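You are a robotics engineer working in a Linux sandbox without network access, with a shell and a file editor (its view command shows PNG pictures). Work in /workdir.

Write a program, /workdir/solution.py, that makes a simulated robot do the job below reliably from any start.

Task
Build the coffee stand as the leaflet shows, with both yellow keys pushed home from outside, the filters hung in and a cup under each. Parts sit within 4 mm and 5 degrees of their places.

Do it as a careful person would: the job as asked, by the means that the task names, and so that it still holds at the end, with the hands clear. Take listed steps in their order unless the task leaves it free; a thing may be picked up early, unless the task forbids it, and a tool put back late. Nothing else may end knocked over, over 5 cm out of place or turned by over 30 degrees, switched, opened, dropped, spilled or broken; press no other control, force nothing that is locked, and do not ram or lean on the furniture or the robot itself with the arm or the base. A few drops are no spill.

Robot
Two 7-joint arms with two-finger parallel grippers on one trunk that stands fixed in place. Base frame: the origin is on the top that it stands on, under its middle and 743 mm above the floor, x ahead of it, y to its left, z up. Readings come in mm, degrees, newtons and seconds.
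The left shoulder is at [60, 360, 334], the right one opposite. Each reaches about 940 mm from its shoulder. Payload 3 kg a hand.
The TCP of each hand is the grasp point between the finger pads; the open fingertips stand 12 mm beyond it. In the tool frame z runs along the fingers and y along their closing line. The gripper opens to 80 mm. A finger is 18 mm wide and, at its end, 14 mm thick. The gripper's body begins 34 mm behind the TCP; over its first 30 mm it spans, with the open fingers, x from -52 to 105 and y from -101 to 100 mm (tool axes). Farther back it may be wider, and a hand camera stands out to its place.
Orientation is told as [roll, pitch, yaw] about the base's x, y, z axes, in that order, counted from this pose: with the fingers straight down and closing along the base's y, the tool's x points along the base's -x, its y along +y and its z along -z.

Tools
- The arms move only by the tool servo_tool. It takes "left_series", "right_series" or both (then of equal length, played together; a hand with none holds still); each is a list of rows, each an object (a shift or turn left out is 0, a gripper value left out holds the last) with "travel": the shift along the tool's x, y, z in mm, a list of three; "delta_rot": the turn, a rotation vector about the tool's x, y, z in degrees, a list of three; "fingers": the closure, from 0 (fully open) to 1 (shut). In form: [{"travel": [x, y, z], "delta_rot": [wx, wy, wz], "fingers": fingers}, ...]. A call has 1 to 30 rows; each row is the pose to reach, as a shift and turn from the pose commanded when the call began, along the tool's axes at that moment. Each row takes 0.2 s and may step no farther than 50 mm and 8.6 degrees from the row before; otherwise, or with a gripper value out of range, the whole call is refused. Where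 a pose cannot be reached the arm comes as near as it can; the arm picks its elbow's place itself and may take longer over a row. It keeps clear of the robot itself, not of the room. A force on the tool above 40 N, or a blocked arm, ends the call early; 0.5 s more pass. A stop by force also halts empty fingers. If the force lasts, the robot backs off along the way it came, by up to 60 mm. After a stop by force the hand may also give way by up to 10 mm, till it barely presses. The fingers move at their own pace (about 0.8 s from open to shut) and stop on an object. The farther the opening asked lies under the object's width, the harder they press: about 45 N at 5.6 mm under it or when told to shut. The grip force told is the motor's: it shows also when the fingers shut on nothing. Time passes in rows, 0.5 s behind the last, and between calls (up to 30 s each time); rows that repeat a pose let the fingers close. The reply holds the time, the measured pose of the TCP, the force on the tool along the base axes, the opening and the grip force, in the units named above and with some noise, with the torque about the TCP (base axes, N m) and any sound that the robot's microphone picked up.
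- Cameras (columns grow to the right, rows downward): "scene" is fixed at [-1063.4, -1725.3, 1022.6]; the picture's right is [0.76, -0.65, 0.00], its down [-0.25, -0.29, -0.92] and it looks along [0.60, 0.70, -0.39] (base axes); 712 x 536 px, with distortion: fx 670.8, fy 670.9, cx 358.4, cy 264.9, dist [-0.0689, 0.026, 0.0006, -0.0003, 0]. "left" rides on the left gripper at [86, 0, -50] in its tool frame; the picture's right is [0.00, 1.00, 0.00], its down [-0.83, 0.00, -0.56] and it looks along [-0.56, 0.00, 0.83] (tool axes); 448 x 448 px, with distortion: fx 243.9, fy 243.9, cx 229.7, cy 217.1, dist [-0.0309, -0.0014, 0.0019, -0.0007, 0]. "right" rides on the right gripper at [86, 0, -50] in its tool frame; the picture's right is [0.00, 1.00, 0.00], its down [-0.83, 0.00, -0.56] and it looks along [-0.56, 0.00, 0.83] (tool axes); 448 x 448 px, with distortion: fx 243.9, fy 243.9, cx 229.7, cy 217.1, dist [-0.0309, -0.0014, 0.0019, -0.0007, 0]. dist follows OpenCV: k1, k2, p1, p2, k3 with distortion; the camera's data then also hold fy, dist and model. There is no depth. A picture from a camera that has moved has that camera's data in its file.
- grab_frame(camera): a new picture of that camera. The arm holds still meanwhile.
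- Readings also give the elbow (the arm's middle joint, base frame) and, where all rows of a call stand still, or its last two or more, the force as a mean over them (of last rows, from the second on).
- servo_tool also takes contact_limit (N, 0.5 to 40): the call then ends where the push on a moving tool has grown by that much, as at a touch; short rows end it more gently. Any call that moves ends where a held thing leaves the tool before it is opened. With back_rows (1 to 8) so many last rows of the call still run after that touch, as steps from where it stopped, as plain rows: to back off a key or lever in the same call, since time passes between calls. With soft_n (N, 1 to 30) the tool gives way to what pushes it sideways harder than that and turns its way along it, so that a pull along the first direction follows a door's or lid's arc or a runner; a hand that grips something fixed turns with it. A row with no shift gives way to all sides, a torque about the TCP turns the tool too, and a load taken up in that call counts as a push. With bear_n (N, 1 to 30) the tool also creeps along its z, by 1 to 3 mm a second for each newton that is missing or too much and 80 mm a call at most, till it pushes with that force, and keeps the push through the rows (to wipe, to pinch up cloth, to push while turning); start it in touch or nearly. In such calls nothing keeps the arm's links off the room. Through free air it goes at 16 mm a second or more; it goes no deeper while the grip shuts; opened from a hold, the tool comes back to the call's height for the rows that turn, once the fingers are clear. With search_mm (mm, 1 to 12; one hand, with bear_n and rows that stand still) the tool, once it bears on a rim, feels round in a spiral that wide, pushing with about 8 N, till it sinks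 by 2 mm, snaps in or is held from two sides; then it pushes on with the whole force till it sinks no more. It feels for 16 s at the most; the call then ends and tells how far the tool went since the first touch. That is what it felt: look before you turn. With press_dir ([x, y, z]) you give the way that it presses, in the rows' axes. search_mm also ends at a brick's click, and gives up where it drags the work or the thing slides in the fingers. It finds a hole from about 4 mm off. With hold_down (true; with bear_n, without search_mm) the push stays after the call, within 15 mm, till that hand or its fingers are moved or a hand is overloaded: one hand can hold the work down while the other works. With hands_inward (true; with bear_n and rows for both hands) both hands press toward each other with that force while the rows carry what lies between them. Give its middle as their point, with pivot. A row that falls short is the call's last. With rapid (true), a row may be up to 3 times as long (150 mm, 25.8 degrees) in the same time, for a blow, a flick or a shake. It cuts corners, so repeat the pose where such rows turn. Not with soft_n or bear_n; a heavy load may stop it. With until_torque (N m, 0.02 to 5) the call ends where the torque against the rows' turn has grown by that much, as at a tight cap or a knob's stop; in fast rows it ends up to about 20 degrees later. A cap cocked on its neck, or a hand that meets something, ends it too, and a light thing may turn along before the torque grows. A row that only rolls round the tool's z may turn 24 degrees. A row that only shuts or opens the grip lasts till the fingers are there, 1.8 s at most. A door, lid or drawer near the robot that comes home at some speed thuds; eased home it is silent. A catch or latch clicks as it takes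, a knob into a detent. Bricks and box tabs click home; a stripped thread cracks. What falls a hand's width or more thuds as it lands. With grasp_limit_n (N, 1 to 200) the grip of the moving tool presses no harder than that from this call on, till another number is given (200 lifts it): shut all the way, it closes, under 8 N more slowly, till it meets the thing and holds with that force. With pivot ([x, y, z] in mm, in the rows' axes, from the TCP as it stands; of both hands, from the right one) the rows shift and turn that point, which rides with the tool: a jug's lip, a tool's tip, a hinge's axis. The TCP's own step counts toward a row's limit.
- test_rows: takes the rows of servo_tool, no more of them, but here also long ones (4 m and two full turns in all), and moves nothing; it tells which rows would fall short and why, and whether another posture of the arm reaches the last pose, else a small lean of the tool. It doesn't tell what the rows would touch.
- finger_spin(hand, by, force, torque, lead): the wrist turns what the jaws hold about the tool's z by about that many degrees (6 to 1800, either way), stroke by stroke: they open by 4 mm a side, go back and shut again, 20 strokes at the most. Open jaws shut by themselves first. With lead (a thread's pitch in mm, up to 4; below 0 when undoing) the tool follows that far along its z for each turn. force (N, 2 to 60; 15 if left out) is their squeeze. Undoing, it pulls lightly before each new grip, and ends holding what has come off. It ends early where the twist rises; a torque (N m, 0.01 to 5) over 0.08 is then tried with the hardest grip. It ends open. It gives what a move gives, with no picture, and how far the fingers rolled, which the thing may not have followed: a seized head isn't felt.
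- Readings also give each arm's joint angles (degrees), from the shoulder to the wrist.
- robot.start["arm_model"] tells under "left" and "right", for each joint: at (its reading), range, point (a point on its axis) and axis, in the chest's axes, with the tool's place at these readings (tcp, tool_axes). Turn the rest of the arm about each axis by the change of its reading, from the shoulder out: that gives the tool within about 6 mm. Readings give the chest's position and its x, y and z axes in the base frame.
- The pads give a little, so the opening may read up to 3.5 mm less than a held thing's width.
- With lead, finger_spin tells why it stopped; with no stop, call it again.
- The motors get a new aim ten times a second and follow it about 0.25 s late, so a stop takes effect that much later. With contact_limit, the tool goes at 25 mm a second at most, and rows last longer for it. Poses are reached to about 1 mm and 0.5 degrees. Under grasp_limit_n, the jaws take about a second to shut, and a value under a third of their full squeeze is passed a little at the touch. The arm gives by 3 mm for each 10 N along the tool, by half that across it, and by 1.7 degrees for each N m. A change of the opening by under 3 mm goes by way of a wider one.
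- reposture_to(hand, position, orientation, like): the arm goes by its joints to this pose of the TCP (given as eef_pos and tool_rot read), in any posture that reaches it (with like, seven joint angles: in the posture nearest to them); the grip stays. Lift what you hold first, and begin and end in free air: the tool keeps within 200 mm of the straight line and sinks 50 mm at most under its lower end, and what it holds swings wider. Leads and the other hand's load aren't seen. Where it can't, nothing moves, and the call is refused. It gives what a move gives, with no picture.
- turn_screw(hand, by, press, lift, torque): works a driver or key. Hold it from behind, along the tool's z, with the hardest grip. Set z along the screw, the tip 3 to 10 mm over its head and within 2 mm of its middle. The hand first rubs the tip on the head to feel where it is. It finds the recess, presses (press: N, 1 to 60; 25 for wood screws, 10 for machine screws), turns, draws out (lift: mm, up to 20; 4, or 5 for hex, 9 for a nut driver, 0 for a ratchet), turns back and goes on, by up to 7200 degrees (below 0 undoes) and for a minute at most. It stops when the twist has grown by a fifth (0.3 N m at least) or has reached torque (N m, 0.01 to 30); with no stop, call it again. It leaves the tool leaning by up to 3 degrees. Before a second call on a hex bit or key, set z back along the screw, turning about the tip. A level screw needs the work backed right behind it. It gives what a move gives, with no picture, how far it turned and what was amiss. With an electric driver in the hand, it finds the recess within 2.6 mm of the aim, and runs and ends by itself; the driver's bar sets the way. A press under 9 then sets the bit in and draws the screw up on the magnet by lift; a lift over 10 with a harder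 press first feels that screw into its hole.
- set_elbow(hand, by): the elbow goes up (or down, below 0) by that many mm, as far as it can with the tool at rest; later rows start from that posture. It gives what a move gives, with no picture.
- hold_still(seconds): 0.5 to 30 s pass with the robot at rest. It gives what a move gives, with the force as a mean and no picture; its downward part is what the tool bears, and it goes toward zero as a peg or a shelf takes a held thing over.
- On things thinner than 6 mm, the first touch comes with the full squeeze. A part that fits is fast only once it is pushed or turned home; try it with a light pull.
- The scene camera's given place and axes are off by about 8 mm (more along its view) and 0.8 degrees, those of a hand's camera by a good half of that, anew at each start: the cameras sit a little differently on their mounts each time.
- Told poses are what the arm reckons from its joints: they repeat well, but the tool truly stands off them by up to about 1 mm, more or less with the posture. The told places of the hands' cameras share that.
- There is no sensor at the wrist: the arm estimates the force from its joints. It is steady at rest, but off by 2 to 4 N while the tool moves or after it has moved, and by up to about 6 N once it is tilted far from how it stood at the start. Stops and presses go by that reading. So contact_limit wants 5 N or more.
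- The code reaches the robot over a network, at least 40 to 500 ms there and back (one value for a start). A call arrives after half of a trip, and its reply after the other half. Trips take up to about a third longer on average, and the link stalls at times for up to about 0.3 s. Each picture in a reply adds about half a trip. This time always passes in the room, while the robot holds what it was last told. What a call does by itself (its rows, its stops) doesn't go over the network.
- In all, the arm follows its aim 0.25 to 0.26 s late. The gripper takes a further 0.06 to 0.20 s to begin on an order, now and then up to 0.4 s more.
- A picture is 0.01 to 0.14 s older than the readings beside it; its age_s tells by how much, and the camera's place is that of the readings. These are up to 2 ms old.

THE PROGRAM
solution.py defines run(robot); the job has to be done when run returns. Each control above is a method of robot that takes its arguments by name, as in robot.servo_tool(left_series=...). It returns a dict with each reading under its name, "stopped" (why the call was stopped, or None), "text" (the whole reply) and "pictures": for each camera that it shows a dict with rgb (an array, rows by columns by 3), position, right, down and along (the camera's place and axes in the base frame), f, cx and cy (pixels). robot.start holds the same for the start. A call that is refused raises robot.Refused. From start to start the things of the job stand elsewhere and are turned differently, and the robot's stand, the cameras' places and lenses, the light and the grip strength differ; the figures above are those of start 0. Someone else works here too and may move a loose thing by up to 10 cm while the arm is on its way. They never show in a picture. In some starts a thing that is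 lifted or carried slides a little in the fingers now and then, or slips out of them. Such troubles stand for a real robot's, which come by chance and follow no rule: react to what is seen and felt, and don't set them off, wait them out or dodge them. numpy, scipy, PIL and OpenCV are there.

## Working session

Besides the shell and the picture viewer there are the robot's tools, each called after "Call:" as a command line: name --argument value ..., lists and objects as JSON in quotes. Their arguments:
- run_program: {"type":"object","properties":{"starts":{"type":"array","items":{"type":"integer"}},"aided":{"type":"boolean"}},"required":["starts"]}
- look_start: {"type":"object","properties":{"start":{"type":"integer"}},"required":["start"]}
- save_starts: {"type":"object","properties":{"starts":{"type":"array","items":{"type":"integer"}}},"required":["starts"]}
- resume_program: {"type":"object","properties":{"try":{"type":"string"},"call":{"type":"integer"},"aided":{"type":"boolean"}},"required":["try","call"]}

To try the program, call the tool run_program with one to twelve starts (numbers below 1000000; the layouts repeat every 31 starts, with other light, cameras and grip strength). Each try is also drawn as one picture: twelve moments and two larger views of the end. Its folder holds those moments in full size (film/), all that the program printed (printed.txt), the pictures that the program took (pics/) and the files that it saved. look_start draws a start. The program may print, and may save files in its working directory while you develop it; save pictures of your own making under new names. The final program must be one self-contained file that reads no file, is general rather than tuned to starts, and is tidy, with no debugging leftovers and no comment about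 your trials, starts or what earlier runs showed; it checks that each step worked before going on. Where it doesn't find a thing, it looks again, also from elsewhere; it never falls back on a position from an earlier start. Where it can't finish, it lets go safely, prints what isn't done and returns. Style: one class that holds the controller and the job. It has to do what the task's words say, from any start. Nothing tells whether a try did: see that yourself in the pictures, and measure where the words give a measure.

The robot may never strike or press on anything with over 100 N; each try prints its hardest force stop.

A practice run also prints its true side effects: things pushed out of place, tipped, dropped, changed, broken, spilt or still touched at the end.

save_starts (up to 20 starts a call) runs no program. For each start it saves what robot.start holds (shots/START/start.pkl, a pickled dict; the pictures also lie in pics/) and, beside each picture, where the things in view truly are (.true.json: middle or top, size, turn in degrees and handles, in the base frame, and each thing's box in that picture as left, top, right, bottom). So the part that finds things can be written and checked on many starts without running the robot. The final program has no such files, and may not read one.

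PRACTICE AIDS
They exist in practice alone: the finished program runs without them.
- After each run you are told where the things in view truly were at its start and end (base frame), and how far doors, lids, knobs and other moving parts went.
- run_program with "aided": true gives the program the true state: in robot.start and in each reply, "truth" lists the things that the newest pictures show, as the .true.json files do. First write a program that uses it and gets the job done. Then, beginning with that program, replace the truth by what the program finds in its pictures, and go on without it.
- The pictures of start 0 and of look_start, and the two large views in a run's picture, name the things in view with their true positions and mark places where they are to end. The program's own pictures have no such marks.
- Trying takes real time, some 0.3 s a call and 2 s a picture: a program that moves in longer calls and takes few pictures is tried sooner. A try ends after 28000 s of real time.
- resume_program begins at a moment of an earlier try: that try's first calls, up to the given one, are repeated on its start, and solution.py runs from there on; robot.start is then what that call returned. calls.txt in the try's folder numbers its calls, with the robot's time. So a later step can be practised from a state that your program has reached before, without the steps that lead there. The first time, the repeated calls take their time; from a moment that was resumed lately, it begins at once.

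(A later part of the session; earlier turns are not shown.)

```bash
cd /workdir && ls && wc -l src/*.py && cat src/00_head.py src/10_shapes.py
```

```text
__pycache__
_sol.py
all5.sh
build.py
data.py
dev.py
geo.py
kin.py
lib0.py
meas.py
mont.py
par.sh
pics
runs
shots
solution.py
src
start0
sv
t1.py
t10.py
t11.py
t2.py
t3.py
t4.py
t5.py
t6.py
t7.py
t8.py
t9.py
tab.py
v
   79 src/00_head.py
  263 src/10_shapes.py
   56 src/15_grasps.py
   47 src/20_class.py
  217 src/30_fit.py
  231 src/40_find.py
  155 src/50_arm.py
  114 src/60_plan.py
 1162 total
"""Builds the two-cup coffee stand: uprights, cups, filter board, keys, filters.

The parts are found with the hand cameras by fitting their shapes to the pictures. Grasps and
paths are planned against those shapes, joints are closed by feel, and every step is checked.
Lengths are in mm, forces in N; poses are 4 x 4 matrices in the robot's base frame.
"""
import collections
import functools
import itertools
from types import SimpleNamespace as Record

import cv2
import numpy as np
from scipy.spatial.transform import Rotation


# ---------------------------------------------------------------------------------- poses

def pose(position=(0, 0, 0), rotation=np.eye(3)):
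    matrix = np.eye(4)
    matrix[:3, :3], matrix[:3, 3] = rotation, position
    return matrix


def shift(x=0.0, y=0.0, z=0.0):
    return pose((x, y, z))


def turn(axes, *degrees):
    angles = degrees if len(degrees) > 1 else degrees[0]
    return pose(rotation=Rotation.from_euler(axes, angles, degrees=True).as_matrix())


def twist(step):
    """The pose of a shift step[:3] and a rotation vector step[3:] in radians."""
    return pose(step[:3], Rotation.from_rotvec(step[3:]).as_matrix())


def inverse(matrix):
    return pose(-matrix[:3, 3] @ matrix[:3, :3], matrix[:3, :3].T)


def carry(matrix, points):
    return np.asarray(points, float) @ matrix[:3, :3].T + matrix[:3, 3]


def moved(matrix, vector):
    return pose(matrix[:3, 3] + vector, matrix[:3, :3])


def gap(first, second):
    """The distance and the angle in degrees between two poses."""
    angle = Rotation.from_matrix(first[:3, :3].T @ second[:3, :3]).magnitude()
    return np.linalg.norm(first[:3, 3] - second[:3, 3]), np.degrees(angle)


def blend(first, second, share):
    spin = Rotation.from_matrix(first[:3, :3].T @ second[:3, :3]).as_rotvec()
    return pose(first[:3, 3] + share * (second[:3, 3] - first[:3, 3]),
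                first[:3, :3] @ Rotation.from_rotvec(share * spin).as_matrix())


def heading(matrix, axis=0):
    return np.degrees(np.arctan2(matrix[1, axis], matrix[0, axis]))


def unit(vectors):
    return vectors / np.maximum(np.linalg.norm(vectors, axis=-1, keepdims=True), 1e-9)


def ramp(values, low, high):
    return np.clip((values - low) / (high - low), 0, 1)


def lattice(*axes):
    """Every combination of the values on the axes, one to a row."""
    return np.stack(np.meshgrid(*axes, indexing='ij'), -1).reshape(-1, len(axes)).astype(float)


# --------------------------------------------------------------------------------- shapes

def box(low, high, frame=np.eye(4)):
    low, high = np.minimum(low, high), np.maximum(low, high)
    return Record(frame=frame @ pose((low + high) / 2), half=(high - low) / 2, profile=None)


def shell(profile, half, frame=np.eye(4)):
    """All within `half` of a line of (radius, height) points that is spun about z."""
    return Record(frame=frame, half=half, profile=np.array(profile, float))


def solid_distance(solid, points):
    local = (points - solid.frame[:3, 3]) @ solid.frame[:3, :3]
    if solid.profile is None:
        over = np.abs(local) - solid.half
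        return np.linalg.norm(np.maximum(over, 0), axis=1) + np.minimum(over.max(1), 0)
    spans = np.diff(solid.profile, axis=0)
    offsets = np.c_[np.hypot(local[:, 0], local[:, 1]), local[:, 2]][:, None] - solid.profile[:-1]
    along = np.clip((offsets * spans).sum(2) / (spans ** 2).sum(1), 0, 1)
    return np.linalg.norm(offsets - along[..., None] * spans, axis=2).min(1) - solid.half


def shape_distance(body, points):
    """The signed distance from points, given in a shape's frame, to that shape."""
    distance = np.min([solid_distance(solid, points) for solid in body.solids], axis=0)
    for hole in body.holes:
        distance = np.maximum(distance, -solid_distance(hole, points))
    return distance


def corners(solid):
    signs = lattice(*[(-1, 1)] * 3)
    if solid.profile is None:
        return carry(solid.frame, signs * solid.half)
    radius, heights = solid.profile[:, 0].max(), solid.profile[:, 1]
    half = np.array([radius, radius, np.ptp(heights) / 2]) + solid.half
    return carry(solid.frame, signs * half + [0, 0, (heights.min() + heights.max()) / 2])


def ring(x, radius, z):
    angles = np.linspace(0, 2 * np.pi, 49)
    return np.c_[x + radius * np.cos(angles), radius * np.sin(angles), np.full(49, z)]


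def frame_line(x, half_x, half_y, z):
    return [(x + a * half_x, b * half_y, z) for a, b in ((1, 1), (-1, 1), (-1, -1), (1, -1), (1, 1))]


def resample(line, step):
    """Evenly spaced points on a line through corners, and its direction at each."""
    line = np.array(line, float)
    reach = np.r_[0, np.cumsum(np.linalg.norm(np.diff(line, axis=0), axis=1))]
    places = np.arange(step / 2, reach[-1], step)
    piece = np.searchsorted(reach, places) - 1
    directions = unit(np.diff(line, axis=0))[piece]
    return line[piece] + directions * (places - reach[piece])[:, None], directions


def shape(solids, holes=(), lines=(), tubes=(), spun=None):
    """A body with what pictures show of it: sharp edges, round bars and a profile spun about z."""
    hull = np.vstack([corners(solid) for solid in solids])
    samples = [(*resample(line, 0.5), 0) for line in lines]
    samples += [(*resample(line, 0.5), side * radius) for line, radius in tubes for side in (-1, 1)]
    samples = samples or [(hull, hull, 0)]
    return Record(solids=solids, holes=holes, low=hull.min(0), high=hull.max(0),
                  points=np.vstack([s[0] for s in samples]),
                  directions=np.vstack([s[1] for s in samples]),
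                  radii=np.vstack([np.full((len(s[0]), 1), s[2]) for s in samples]),
                  spun=spun and resample(spun, 0.5))


def outline(body, eye):
    """Points and directions of a shape's edges as seen from an eye in the shape's frame."""
    points = [body.points + body.radii * unit(np.cross(body.directions, body.points - eye))]
    directions = [body.directions]
    if body.spun:
        profile, slope = body.spun
        cosine = (profile[:, 0] - slope[:, 0] / slope[:, 1] * (profile[:, 1] - eye[2])) / np.hypot(*eye[:2])
        seen = np.abs(cosine) < 0.9
        for side in (-1, 1):
            angle = np.arctan2(eye[1], eye[0]) + side * np.arccos(cosine[seen])
            around = np.c_[np.cos(angle), np.sin(angle), np.ones(len(angle))]
            points.append(around * profile[seen][:, [0, 0, 1]])
            directions.append(around * slope[seen][:, [0, 0, 1]])
    return np.vstack(points), np.vstack(directions)


SIDES = (-1, 1)
MORTISE_X, SEAT_X = 125.0, 52.0         # from the stand's middle to an upright and to a cup
BASE_TOP, SEAT_Z, TENON = 30.0, 27.0, 20.0
SHOULDER_Z, BOARD_TOP = 200.0, 214.0    # the filter board's underside and top in the stand
ALONG_X = turn('y', 90)                 # spins a profile about x instead of z
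SHEET = turn('y', -58)                  # the leaflet's face: x up the sheet, z out of it
BAG = [(30.8, -1), (29, -15), (26.5, -35), (21, -55), (17.3, -70), (10.7, -79), (3, -85.3)]
GRIP_X, GRIP_Z, GRIP_RADIUS = (60.0, 106.0), 8.7, 6.9   # the green grip of a filter


def base_shape():
    mortises = [box((s * MORTISE_X - 7.5, -18.5, 9), (s * MORTISE_X + 7.5, 18.5, 40)) for s in SIDES]
    seats = [shell([(0, SEAT_Z + 5), (26, SEAT_Z + 5)], 5, shift(s * SEAT_X)) for s in SIDES]
    lines = [frame_line(0, 155, 65, BASE_TOP)]
    lines += [frame_line(s * MORTISE_X, 7.5, 18.5, BASE_TOP) for s in SIDES]
    return shape([box((-155, -65, 0), (155, 65, BASE_TOP))], mortises + seats, lines)


def board_shape():
    holes = [box((s * MORTISE_X - 7.5, -16.5, -9), (s * MORTISE_X + 7.5, 16.5, 23)) for s in SIDES]
    holes += [shell([(0, -9), (0, 23)], 34, shift(s * SEAT_X)) for s in SIDES]
    lines = [frame_line(0, 155, 50, 14)] + [ring(s * SEAT_X, 34, 14) for s in SIDES]
    lines += [frame_line(s * MORTISE_X, 7.5, 16.5, 14) for s in SIDES]
    return shape([box((-155, -50, 0), (155, 50, 14))], holes, lines)


def upright_shape():
    """Lying flat, x runs from its foot to its head, and z through its thickness."""
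    solids = [box((0, -18, -7), (20, 18, 7)), box((20, -25, -7), (190, 25, 7)),
              box((190, -16, -7), (228, 16, 7))]
    half = [(3, 18), (20, 18), (20, 25), (190, 25), (190, 16), (222, 16)]
    lines = [[(x, s * y, z) for x, y in half] for s in SIDES for z in (-7, 7)]
    lines += [frame_line(209, 5, 5.5, z) for z in (-7, 7)]
    lines += [[(x, -14, s * z), (x, 14, s * z)] for x, z in ((0, 6), (228, 5.5)) for s in SIDES]
    return shape(solids, [box((204, -5.5, -9), (214, 5.5, 9))], lines)


def key_shape():
    """The origin lies under the head's front; x runs along the shank to the tip."""
    solids = [box((-20, -8, 0), (0, 8, 22)), box((0, -5, 0), (24, 5, 9)), box((24, -4, 0), (34, 4, 7))]
    lines = [frame_line(-10, 10, 8, 22), [(34, -3, 6), (34, 3, 6)]]
    lines += [[(1, s * 5, 9), (24, s * 5, 9), (34, s * 3, 6)] for s in SIDES]
    lines += [[(x, s * 8, 3), (x, s * 8, 20)] for x in (-20, 0) for s in SIDES]
    return shape(solids, (), lines)


def cup_shape():
    """The handle points along x."""
    handle = [(29, 0, 49), (43, 0, 47.5), (46.5, 0, 42.5), (46.5, 0, 27), (41, 0, 20.5), (29, 0, 17)]
    solids = [shell([(0, 1.5), (24, 1.5), (26.2, 4), (26.2, 56.3)], 1.5), box((27, -2.5, 16), (48.5, 2.5, 50))]
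    tubes = [(ring(0, 26.7, 56.3), 1.5), (handle, 2.8)]
    return shape(solids, (), [ring(0, 26, 1.5), ring(0, 24.3, 5)], tubes, [(27.7, 8), (27.7, 52)])


def filter_shape():
    """The origin is the middle of the rim's underside; the handle points along x."""
    near, far = GRIP_X
    solids = [shell([(r - 1.5, z + 0.5) for r, z in BAG] + [(0, -84)], 1.5),
              shell([(32, 2.5), (37.5, 2.5)], 2.5),
              shell([(0, 41), (0, near)], 1.5, shift(z=5) @ ALONG_X),
              shell([(0, near + 7.5), (0, far - 7)], GRIP_RADIUS, shift(z=GRIP_Z) @ ALONG_X)]
    tubes = [(ring(0, 37.5, 2.5), 2.5), (ring(0, 32, 2.5), 2.5),
             ([(near + 3, 0, GRIP_Z), (far - 5, 0, GRIP_Z)], GRIP_RADIUS)]
    tubes += [([(x, -2 * y, GRIP_Z - 2 * z), (x, 2 * y, GRIP_Z + 2 * z)], 6.5)
              for x in (near + 6.5, far - 6.5) for y, z in ((1, 0), (0, 1))]
    return shape(solids, (), (), tubes, BAG)


def rack_shape():
    solids = [box((-110, -45, 88), (110, 45, 100)), box((-110, -50, 0), (110, 50, 12))]
    solids += [box((s * 110, -45, 0), (s * 98, 45, 100)) for s in SIDES]
    holes = [shell([(0, 80), (0, 110)], 34, shift(s * SEAT_X)) for s in SIDES]
    lines = [frame_line(0, 110, 45, 100)] + [ring(s * SEAT_X, 34, 100) for s in SIDES]
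    return shape(solids, holes, lines)


def leaflet_shape():
    """The origin is the middle of the sheet's lower edge; x points away from the reader."""
    solids = [box((0, -212, -8), (313, 212, 0), SHEET), box((0, -212, 0), (200, 212, 6)),
              box((25, -212, 0), (200, 212, 35)), box((95, -212, 0), (200, 212, 145))]
    return shape(solids, (), [carry(SHEET, frame_line(156, 156, 210, 0))])


def trunk_shape():
    """What stands fixed on the table: the camera mast and the feet of both arms."""
    solids = [shell([(0, 0), (0, 55)], 52, shift(-25)), box((-140, -35, 55), (32, 35, 105)),
              shell([(0, 90), (0, 900)], 26, shift(-5) @ turn('y', -9))]
    for side in SIDES:
        solids += [box((-102, side * 266, 0), (70, side * 454, 80)),
                   shell([(0, 0), (0, 85)], 72, shift(56, side * 360)),
                   shell([(0, 100), (0, 330)], 60, shift(60, side * 360))]
    return shape(solids)


def hand_solids(opening):
    """The gripper with its camera, in the tool frame."""
    solids = [box((-20, -103, -100), (20, 103, -34)), box((-53, -17, -83), (-20, 17, -44)),
              box((-13, -14, -26), (13, 14, 2), shift(86, 0, -50) @ turn('y', -34)),
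              box((0, -5, -5), (65, 5, 5), shift(25, 0, -98) @ turn('y', -24))]
    for side in SIDES:
        face = side * opening / 2
        solids += [box((-9, face, -5), (9, face + side * 14, 12)),
                   box((-9.5, face + side * 9, -14), (9.5, face + side * 20, -5)),
                   box((-10.5, face + side * 14, -34), (10.5, face + side * 27, -14))]
    return solids


def surface(body, step):
    """Points about `step` apart on a shape's surface."""
    points = lattice(*[np.linspace(low, high, int((high - low) / step) + 2) for low, high in zip(body.low, body.high)])
    points = points[np.abs(shape_distance(body, points)) < 0.6 * step]
    for _ in range(2):
        slope = [shape_distance(body, points + d) - shape_distance(body, points - d) for d in 0.1 * np.eye(3)]
        points = points - unit(np.transpose(slope)) * shape_distance(body, points)[:, None]
    return points


@functools.cache
def hand_balls(opening):
    """The hand up to the wrist as points in the tool frame, with the room that each needs."""
    balls = [(x, y, -88, 17) for x in (-17, 17) for y in (-30, 0, 30)]
    balls += [(0, 0, z, 48) for z in (-145, -175, -205, -235, -255)]
    balls += [(-r, s * r, z, 27) for r in (32, 50) for z in (-130, -142) for s in SIDES]
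    balls += [(0, s * 55, -122, 22) for s in SIDES]
    for i, solid in enumerate(hand_solids(opening)):
        points = surface(shape([solid]), 11 if i < 4 else 6)
        balls += list(np.c_[points, np.full(len(points), 2.5 if i < 4 else 0)])
    return np.array(balls)


@functools.cache
def load_points(kind):
    return surface(SHAPES[kind], 6 if kind == 'key' else 10)


def pad_edges(opening):
    """The edges of both dark finger pads, with the direction that leads off the pad."""
    edges = []
    for side in SIDES:
        inner, outer = side * (opening / 2 + 3), side * (opening / 2 + 8.5)
        edges += [([(9, inner, 12), (9, outer, 12)], (0, 0, 1)),
                  ([(9, outer, 11), (9, outer, -4)], (0, side, 0)),
                  ([(8, outer, -5), (-8, outer, -5)], (0, side, 0)),
                  ([(-9, outer, -5), (-9, inner, -5)], (-1, 0, 0))]
    samples = [(*resample(line, 1.5), away) for line, away in edges]
    return (np.vstack([s[0] for s in samples]), np.vstack([s[1] for s in samples]),
            np.vstack([np.tile(s[2], (len(s[0]), 1)) for s in samples]))


SHAPES = dict(base=base_shape(), board=board_shape(), upright=upright_shape(), key=key_shape(),
              cup=cup_shape(), filter=filter_shape(), rack=rack_shape(), leaflet=leaflet_shape(),
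              trunk=trunk_shape())


def distance_to(things, points, reach):
    """The signed distance from each point to the nearest thing, or `reach` where that is less."""
    reach = np.broadcast_to(reach, len(points)).astype(float)
    nearest = reach.copy()
    if not len(points):
        return nearest
    low, high = points.min(0) - reach.max(), points.max(0) + reach.max()
    for thing in things:
        body = SHAPES[thing.kind]
        middle = carry(thing.pose, (body.low + body.high) / 2)
        extent = np.abs(thing.pose[:3, :3]) @ (body.high - body.low) / 2
        if (middle + extent < low).any() or (middle - extent > high).any():
            continue
        local = (points - middle) @ thing.pose[:3, :3]
        near = np.flatnonzero((np.abs(local) - (body.high - body.low) / 2).max(1) < reach)
        if len(near):
            found = shape_distance(body, local[near] + (body.low + body.high) / 2)
            nearest[near] = np.minimum(nearest[near], found)
    return nearest
```

```bash
cd /workdir && cat src/15_grasps.py src/20_class.py src/30_fit.py
```

```text
# --------------------------------------------------------------------------------- grasps

DOWN = turn('y', 180)       # the tool at roll, pitch and yaw zero


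def grasp(frame, width, cost, opening=None):
    """A way to hold a thing: the tool's pose in the thing's frame, and the width between the pads."""
    return Record(pose=frame, width=width, cost=cost, opening=opening or min(width + 24, 80))


def from_above(x, tilts, floor=0.0, yaws=(0, 180)):
    """Tool poses that close across x with the fingertips just over the floor, leaning along x."""
    for tilt, yaw in itertools.product(tilts, yaws):
        height = floor + 1.8 + 12 * np.cos(np.radians(tilt)) + 9 * np.sin(np.radians(abs(tilt)))
        yield shift(x, 0, height) @ turn('y', tilt) @ turn('z', yaw) @ DOWN, tilt, yaw


def upright_grasps(up):
    """A lean toward the head, with the camera toward the foot, shows the tenon best."""
    return [grasp(frame, 50 if x < 190 else 32, abs(x - 85) / 60 + abs(tilt - 32) / 60 + 0.6 * (yaw > 0))
            for x in (32, 55, 85, 110, 140, 178, 204, 219)
            for frame, tilt, yaw in from_above(x, (-45, -35, -20, 0, 12, 24, 34, 45), floor=-7)]


def board_grasps(up):
    """The fingers go into the two holes and take the bridge between them."""
    return [grasp(turn('z', 90) @ frame, 38, abs(tilt) / 40, 60) for frame, tilt, _ in from_above(0, (0, -12, 12, -24, 24))]


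def cup_grasps(up):
    around = [grasp(turn('z', yaw) @ shift(z=42) @ turn('y', tilt) @ DOWN, 55.5, abs(tilt) / 40)
              for yaw in range(0, 360, 10) for tilt in (0, -15, 15, -30, 30)]
    by_wall = [grasp(turn('z', yaw) @ shift(0, 26.5 * side, 50) @ DOWN, 3, 1.5, 24)
               for yaw in range(0, 360, 15) for side in SIDES]
    return around + by_wall


def key_grasps(up):
    """By the head, or end to end where the key only has to be moved."""
    grasps = [grasp(frame, 16, abs(tilt) / 40) for frame, tilt, _ in from_above(-12, (0, -15, 15, -30, 30, -45))]
    return grasps + [grasp(shift(7) @ turn('z', 90) @ frame, 54, 1 + abs(tilt) / 40, 74)
                     for frame, tilt, _ in from_above(0, (0, -20, 20, -35, 35))]


def filter_grasps(up):
    """By the green grip, from all sides that aren't far from `up`."""
    upmost = np.degrees(np.arctan2(-up[1], up[2]))
    return [grasp(shift(x, 0, GRIP_Z) @ turn('x', upmost + roll) @ turn('y', tilt) @ turn('z', yaw) @ DOWN @ shift(z=-depth),
                  13.5, abs(tilt) / 60 + abs(x - 76) / 40 + depth / 8, 30)
            for x in (76, 92) for roll in (0, -7, 7, -14, 14, -22, 22, -32, 32, -45, 45) for depth in (3, 6.5)
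            for tilt in (-35, -20, -10, 0, 10, 20, 35) for yaw in (0, 180)]


GRASPS = dict(upright=upright_grasps, board=board_grasps, cup=cup_grasps, key=key_grasps, filter=filter_grasps)


HANDS = ('left', 'right')
MOUNT = pose((86, 0, -50), Rotation.from_matrix(
    [[0, -0.8268, -0.5625], [1, 0, 0], [0, -0.5625, 0.8268]]).as_matrix())   # a hand's camera
FLAT = np.array([1, 1, 0, 0, 0, 1], bool)           # how a thing on a level top is free to move
FREE = np.ones(6, bool)
REST = np.radians([0, 0, 0, 120, 0, 60, -20])       # the posture that the arms are drawn to
PARKED = np.radians([-55, -28, 0, 128, 0, 80, -20])  # an arm that waits, turned outward
EASE = np.array([0.3, 0.6, 1.0, 0.3, 0.7, 0.5, 0.1])  # how strongly each joint is drawn to it
POSTURE_SEEDS = np.radians([[0, 0, 0, 120, 0, 60, 50], [0, 0, 0, 120, 0, 60, -140],
                            [-45, 20, 60, 120, -60, 70, -45], [45, 20, -60, 120, 60, 70, -45]])
HOVER = 90.0                                        # from this far the hand comes in to a grasp
TABLE = ((-50, 850), (-830, 560))                   # the spans of x and y in which things are sought


def looks(count, colour, least, top=0, rest=0, band=15, yaws=(0,), freedom=FLAT):
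    """How a kind of thing is found: by its colour at height `top`, lying with its origin at `rest`."""
    return Record(count=count, colour=colour, least=least, top=top, rest=rest, band=band, yaws=yaws,
                  freedom=freedom)


LOOKS = dict(base=looks(1, 'wood', 0.4, 30, yaws=range(0, 180, 3)),
             board=looks(1, 'wood', 0.4, 14, yaws=range(0, 180, 3)),
             rack=looks(1, 'tan', 0.3, 100, yaws=range(0, 180, 4)),
             leaflet=looks(1, 'white', 0.4, 3, band=25, yaws=range(0, 180, 3)),
             cup=looks(2, 'white', 0.45, 57, band=10),
             upright=looks(2, 'wood', 0.4, 14, rest=7, yaws=range(0, 180, 4)),
             filter=looks(2, 'green', 0.55, freedom=FREE),
             key=looks(2, 'yellow', 0.6))
KEY_RESTS = [np.eye(4)] + [shift(0, 9 * s, 8) @ turn('x', 90 * s) for s in SIDES]


class CoffeeStand:
    """The controller for both arms, and the job."""
    chatty = False  #DEV

    def __init__(self, robot):
        self.robot = robot
        self.state = robot.start
        self.things = [Record(kind='trunk', pose=np.eye(4))]
        self.mount = {hand: MOUNT for hand in HANDS}
        self.table_tint = {}
        self.arms = {hand: self.arm_model(hand) for hand in HANDS}
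        self.held = {hand: None for hand in HANDS}
        self.failures = collections.Counter()
        self.front = np.array([-1.0, -0.01, 0])
        self.chance = np.random.default_rng(0)

    # ------------------------------------------------------------------------- pictures

    def tool(self, hand):
        return pose(self.state[hand + '_eef_pos']) @ turn('xyz', *self.state[hand + '_tool_rot']) @ DOWN

    def make_view(self, hand, picture):
        rgb = np.ascontiguousarray(picture['rgb'])
        shade = cv2.cvtColor(rgb.astype(np.float32), cv2.COLOR_RGB2YCrCb) * np.float32([1, 2.5, 2.5])
        shade *= 100 / max(float(np.median(shade[:280, :, 0])), 30)
        return Record(hand=hand, tool=self.tool(hand), opening=self.state[hand + '_opening'], rgb=rgb,
                      shade=cv2.GaussianBlur(shade, (0, 0), 0.6), wobble=np.zeros(6), free=None, colours=None,
                      focal=np.array([picture['f'], picture.get('fy', picture['f'])]),
                      centre=np.array([picture['cx'], picture['cy']]),
                      lens=np.array(picture.get('dist', np.zeros(5)), float))

    def camera(self, view):
        return view.tool @ self.mount[view.hand] @ twist(view.wobble)

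    @staticmethod
    def pixels(view, local):
        """Where points, given in the camera's frame, show in the picture."""
        x, y = np.clip(local[:, :2] / np.maximum(local[:, 2:], 1), -2, 2).T
        k1, k2, p1, p2, k3 = view.lens
        square = x * x + y * y
        scale = 1 + square * (k1 + square * (k2 + square * k3))
        bent = np.c_[x * scale + 2 * p1 * x * y + p2 * (square + 2 * x * x),
                     y * scale + 2 * p2 * x * y + p1 * (square + 2 * y * y)]
        return np.where(local[:, 2:] > 1, bent * view.focal + view.centre, -1e4)

    def project(self, view, points):
        return self.pixels(view, carry(inverse(self.camera(view)), points))

    def rays(self, view, pixels):
        matrix = np.r_[np.c_[np.diag(view.focal), view.centre], [[0, 0, 1]]]
        flat = cv2.undistortPoints(np.array(pixels, float).reshape(-1, 1, 2), matrix, view.lens)[:, 0]
        return unit(np.c_[flat, np.ones(len(flat))]) @ self.camera(view)[:3, :3].T

    @staticmethod
    def sample(image, pixels):
        """The picture's values at pixels of any array shape."""
        flat = pixels.reshape(-1, 2).astype(np.float32)
        grid = np.resize(flat, (len(flat) // 1024 + 1, 1024, 2))
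        values = cv2.remap(image, grid, None, cv2.INTER_LINEAR)
        return values.reshape(-1, *image.shape[2:])[:len(flat)].reshape(*pixels.shape[:-1], *image.shape[2:])

    def in_picture(self, view, pixels):
        """Which pixels lie within the picture and clear of the gripper."""
        if view.free is None:
            view.free = np.zeros(view.rgb.shape[:2], np.uint8)
            view.free[4:-4, 4:-4] = 1
            body, _, _, _, *fingers = hand_solids(view.opening)
            pieces = [corners(box((-20, y, -50), (20, y + 30, -33))) for y in range(-105, 105, 30)]
            pieces += [np.r_[corners(a), corners(b)] for a, b in zip(fingers, fingers[1:])
                       if a.frame[1, 3] * b.frame[1, 3] > 0]
            for piece in pieces:
                spots = self.pixels(view, carry(inverse(self.mount[view.hand]), piece))
                hull = cv2.convexHull(spots.round().astype(np.int32))
                cv2.fillConvexPoly(view.free, hull, 0)
                cv2.polylines(view.free, [hull], True, 0, 9)
        column, row = np.clip(pixels.round().astype(int), 0, np.array(view.free.shape[::-1]) - 1).T
        return view.free[row, column] > 0

    def in_sight(self, view, points, things):
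        """Which points are neither out of the picture nor behind one of the things."""
        seen = self.in_picture(view, self.project(view, points))
        rays = self.camera(view)[:3, 3] - points[seen]
        steps = np.r_[1.5, 3, 5, 7, np.arange(10, 60, 4), np.arange(60, 330, 7)]
        within = steps < np.linalg.norm(rays, axis=1)[:, None] - 10
        probes = points[seen][:, None] + unit(rays)[:, None] * steps[:, None]
        hit = np.zeros(within.shape, bool)
        limit = np.broadcast_to(np.where(steps < 10, -0.4, np.where(steps < 60, 0.0, 1.5)), within.shape)
        hit[within] = distance_to(things, probes[within], 2.0) < limit[within]
        seen[seen] = ~hit.any(1)
        return seen

    # -------------------------------------------------------------- fitting shapes to edges

    def visible_edges(self, thing, view, others):
        """A thing's edge points and directions, in its own frame, a few pixels apart in a view."""
        eye = carry(inverse(thing.pose), self.camera(view)[:3, 3])
        points, directions = outline(SHAPES[thing.kind], eye)
        spacing = 0.5 * view.focal[0] / np.linalg.norm(points - eye, axis=1)
        apart = 5 if thing.kind in ('base', 'board', 'rack', 'leaflet') else 3
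        keep = np.diff(np.cumsum(spacing) // apart, prepend=0) > 0
        points, directions = points[keep], directions[keep]
        lengthwise = np.abs((unit(points - eye) * directions).sum(1)) > 0.93
        seen = self.in_sight(view, carry(thing.pose, points), [thing] + others) & ~lengthwise
        return points[seen], directions[seen]

    def edge_profiles(self, view, local, directions, reach):
        """The picture's slope across each modelled edge, and how a shift in space moves that edge."""
        spots = self.pixels(view, local)
        along = unit(self.pixels(view, local + 0.5 * directions) - spots)
        across = along[:, ::-1] * [1, -1]
        steps = np.arange(-reach - 1, reach + 1.01, 0.5)
        grid = (spots[:, None, None] + steps[:, None, None] * across[:, None, None]
                + np.array([-1.2, 0, 1.2])[:, None] * along[:, None, None])
        profile = self.sample(view.shade, grid).mean(2)
        gradient = np.c_[across, -(across * local[:, :2]).sum(1) / local[:, 2]] * view.focal[0] / local[:, 2:]
        return np.linalg.norm(profile[:, 2:] - profile[:, :-2], axis=2), gradient

    def match_edges(self, view, local, directions, reach):
        """How far across each modelled edge the picture's edge lies, with weight and gradient."""
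        slope, gradient = self.edge_profiles(view, local, directions, reach)
        before, middle, after = slope[:, :-2], slope[:, 1:-1], slope[:, 2:]
        steps = np.arange(-reach, reach + 0.01, 0.5)
        peaks = (middle >= after) & (middle > before)
        best = np.arange(len(local)), np.argmax(peaks * middle * np.exp(-0.5 * (steps / reach) ** 2), 1)
        bend = np.maximum(2 * middle[best] - before[best] - after[best], 1e-6)
        error = np.where(peaks[best], steps[best[1]] + 0.25 * (after[best] - before[best]) / bend, 0)
        return error, peaks[best] * ramp(middle[best], 2, 10), gradient

    def snap(self, thing, views, freedom, spread):
        """Tries many small moves of a thing, some `spread` mm wide, and makes the one that fits best."""
        body, reach, profiles, rows = SHAPES[thing.kind], 14, [], []
        for view in views:
            points, directions = self.visible_edges(thing, view, self.besides(thing))
            if len(points):
                camera = self.camera(view)
                seen_at = inverse(camera) @ thing.pose
                slope, gradient = self.edge_profiles(view, carry(seen_at, points), directions @ seen_at[:3, :3].T, reach)
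                peaks = (slope[:, 1:-1] >= slope[:, 2:]) & (slope[:, 1:-1] > slope[:, :-2])
                profiles.append(peaks * ramp(slope[:, 1:-1], 2, 16))
                push, lever = gradient @ camera[:3, :3].T, (points - body.points.mean(0)) @ thing.pose[:3, :3].T
                rows.append(np.c_[push, np.cross(lever, push)])
        if not rows:
            return
        profiles, rows = np.vstack(profiles).astype(np.float32), np.vstack(rows)
        scale = freedom * np.repeat([1, 1 / np.linalg.norm(body.points.std(0))], 3)
        chance, best = np.random.default_rng(0), np.zeros((1, 6))
        for share, blur in ((0.6, 2.5), (0.35, 2), (0.2, 1.5), (0.1, 1.5), (0.05, 1.5)):
            smooth = cv2.GaussianBlur(profiles, (13, 1), blur)
            smooth[:, [0, -1]] = 0
            steps = np.r_[best, best[chance.integers(len(best), size=600)]
                          + chance.normal(0, share * spread, (600, 6)) * scale]
            columns = np.clip(2 * (steps @ rows.T + reach) + 0.5, 0, 4 * reach).astype(int)
            best = steps[np.argsort(-smooth[np.arange(len(rows)), columns].sum(1))[:8]]
        middle = pose(carry(thing.pose, body.points.mean(0)))
        thing.pose = middle @ twist(best[0]) @ inverse(middle) @ thing.pose

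    def refit(self, thing, views, freedom, spread=8):
        """Finds a thing's exact pose from a rough one."""
        self.snap(thing, views, freedom, spread)
        self.snap(thing, views, freedom, spread / 2)
        self.fit([thing], views, freedom, (2, 2, 2))

    def besides(self, *things):
        return [other for other in self.things if all(other is not thing for thing in things)]

    def fit(self, things, views, freedom=FLAT, reaches=(6, 4, 3, 2, 2), calibrate=False):
        """Moves the things till their edges lie on those in the views, and rates the result.

        `freedom` tells which shifts and turns are free. With `calibrate`, the mounts of the
        cameras are fitted too, with the finger pads as marks that are fixed to the tool.
        """
        count = len(things)
        total = 6 * (count + 2 + len(views))
        stiffness = np.r_[np.tile(np.where(freedom, [0.02] * 3 + [5.0] * 3, 1e12), count),
                          np.tile([0.01] * 3 + [1e4] * 3 if calibrate else [1e12] * 6, 2),
                          np.tile([3.0] * 3 + [4e5] * 3 if len(views) > 1 else [1e12] * 6, len(views))]
        for view in views:
            view.wobble = np.zeros(6)
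        for stage, reach in enumerate(reaches):
            if stage % 3 == 0:
                edges = {(i, k): self.visible_edges(thing, view, self.besides(thing))
                         for i, view in enumerate(views) for k, thing in enumerate(things)}
            normal, pull = np.diag(stiffness), np.zeros(total)
            pull[6 * count + 12:] = -stiffness[6 * count + 12:] * np.ravel([v.wobble for v in views])
            tally = np.zeros((count, 2))
            for i, view in enumerate(views):
                camera = self.camera(view)
                mount_at = 6 * (count + HANDS.index(view.hand)) + np.arange(6)
                targets = [(k, inverse(camera) @ thing.pose, *edges[i, k]) for k, thing in enumerate(things)]
                if calibrate:
                    targets.append((None, inverse(self.mount[view.hand]), *pad_edges(view.opening)[:2]))
                for k, seen_at, points, directions in targets:
                    if not len(points):
                        continue
                    local = carry(seen_at, points)
                    error, strength, gradient = self.match_edges(view, local, directions @ seen_at[:3, :3].T, reach)
                    weight = strength / (1 + (error / (0.15 + reach / 4)) ** 2)
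                    rows, at = -np.c_[gradient, np.cross(local, gradient)], mount_at
                    if k is not None:
                        push = gradient @ camera[:3, :3].T
                        lever = (points - SHAPES[things[k].kind].points.mean(0)) @ things[k].pose[:3, :3].T
                        rows = np.c_[rows, rows, push, np.cross(lever, push)]
                        at = np.r_[at, 6 * (count + 2 + i) + np.arange(6), 6 * k + np.arange(6)]
                        tally[k] += (strength * (np.abs(error) < 1)).sum(), len(error)
                    normal[np.ix_(at, at)] += rows.T @ (rows * weight[:, None])
                    pull[at] += rows.T @ (weight * error)
            steps = np.linalg.solve(normal, pull).reshape(-1, 6)
            for thing, step, (matched, seen) in zip(things, steps, tally):
                middle = pose(carry(thing.pose, SHAPES[thing.kind].points.mean(0)))
                thing.pose = middle @ twist(step * freedom) @ inverse(middle) @ thing.pose
                thing.match, thing.seen = matched / (seen + 15), seen
            for hand, step in zip(HANDS, steps[count:]):
                self.mount[hand] = self.mount[hand] @ twist(step * calibrate)
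            for view, step in zip(views, steps[count + 2:]):
                view.wobble = view.wobble + step
        self.last_wobble = [v.wobble for v in views]  #DEV
        for view in views:
            view.wobble = np.zeros(6)

    def find_pads(self, hand, views):
        """Sets a camera's place on its hand from where the finger pads show."""
        dark = np.log(np.median([cv2.GaussianBlur(v.rgb.max(2), (0, 0), 1) for v in views], axis=0) + 5)
        points, _, away = pad_edges(views[0].opening)
        outside, inside = (carry(inverse(MOUNT), points + s * away) for s in (1.2, -1.2))
        offset = np.zeros(3)
        for spread, step in (((16, 16, 26), 2.0), ((2, 2, 4), 0.5)):
            grid = np.array(list(itertools.product(*[np.arange(-s, s + 0.1, step) for s in spread]))) + offset
            off, on = (self.sample(dark.astype(np.float32), self.pixels(
                views[0], (side - grid[:, None]).reshape(-1, 3))).reshape(len(grid), -1)
                for side in (outside, inside))
            offset = grid[np.argmax(np.clip(off - on, -0.5, 0.5).mean(1))]
        self.mount[hand] = MOUNT @ pose(offset)
```

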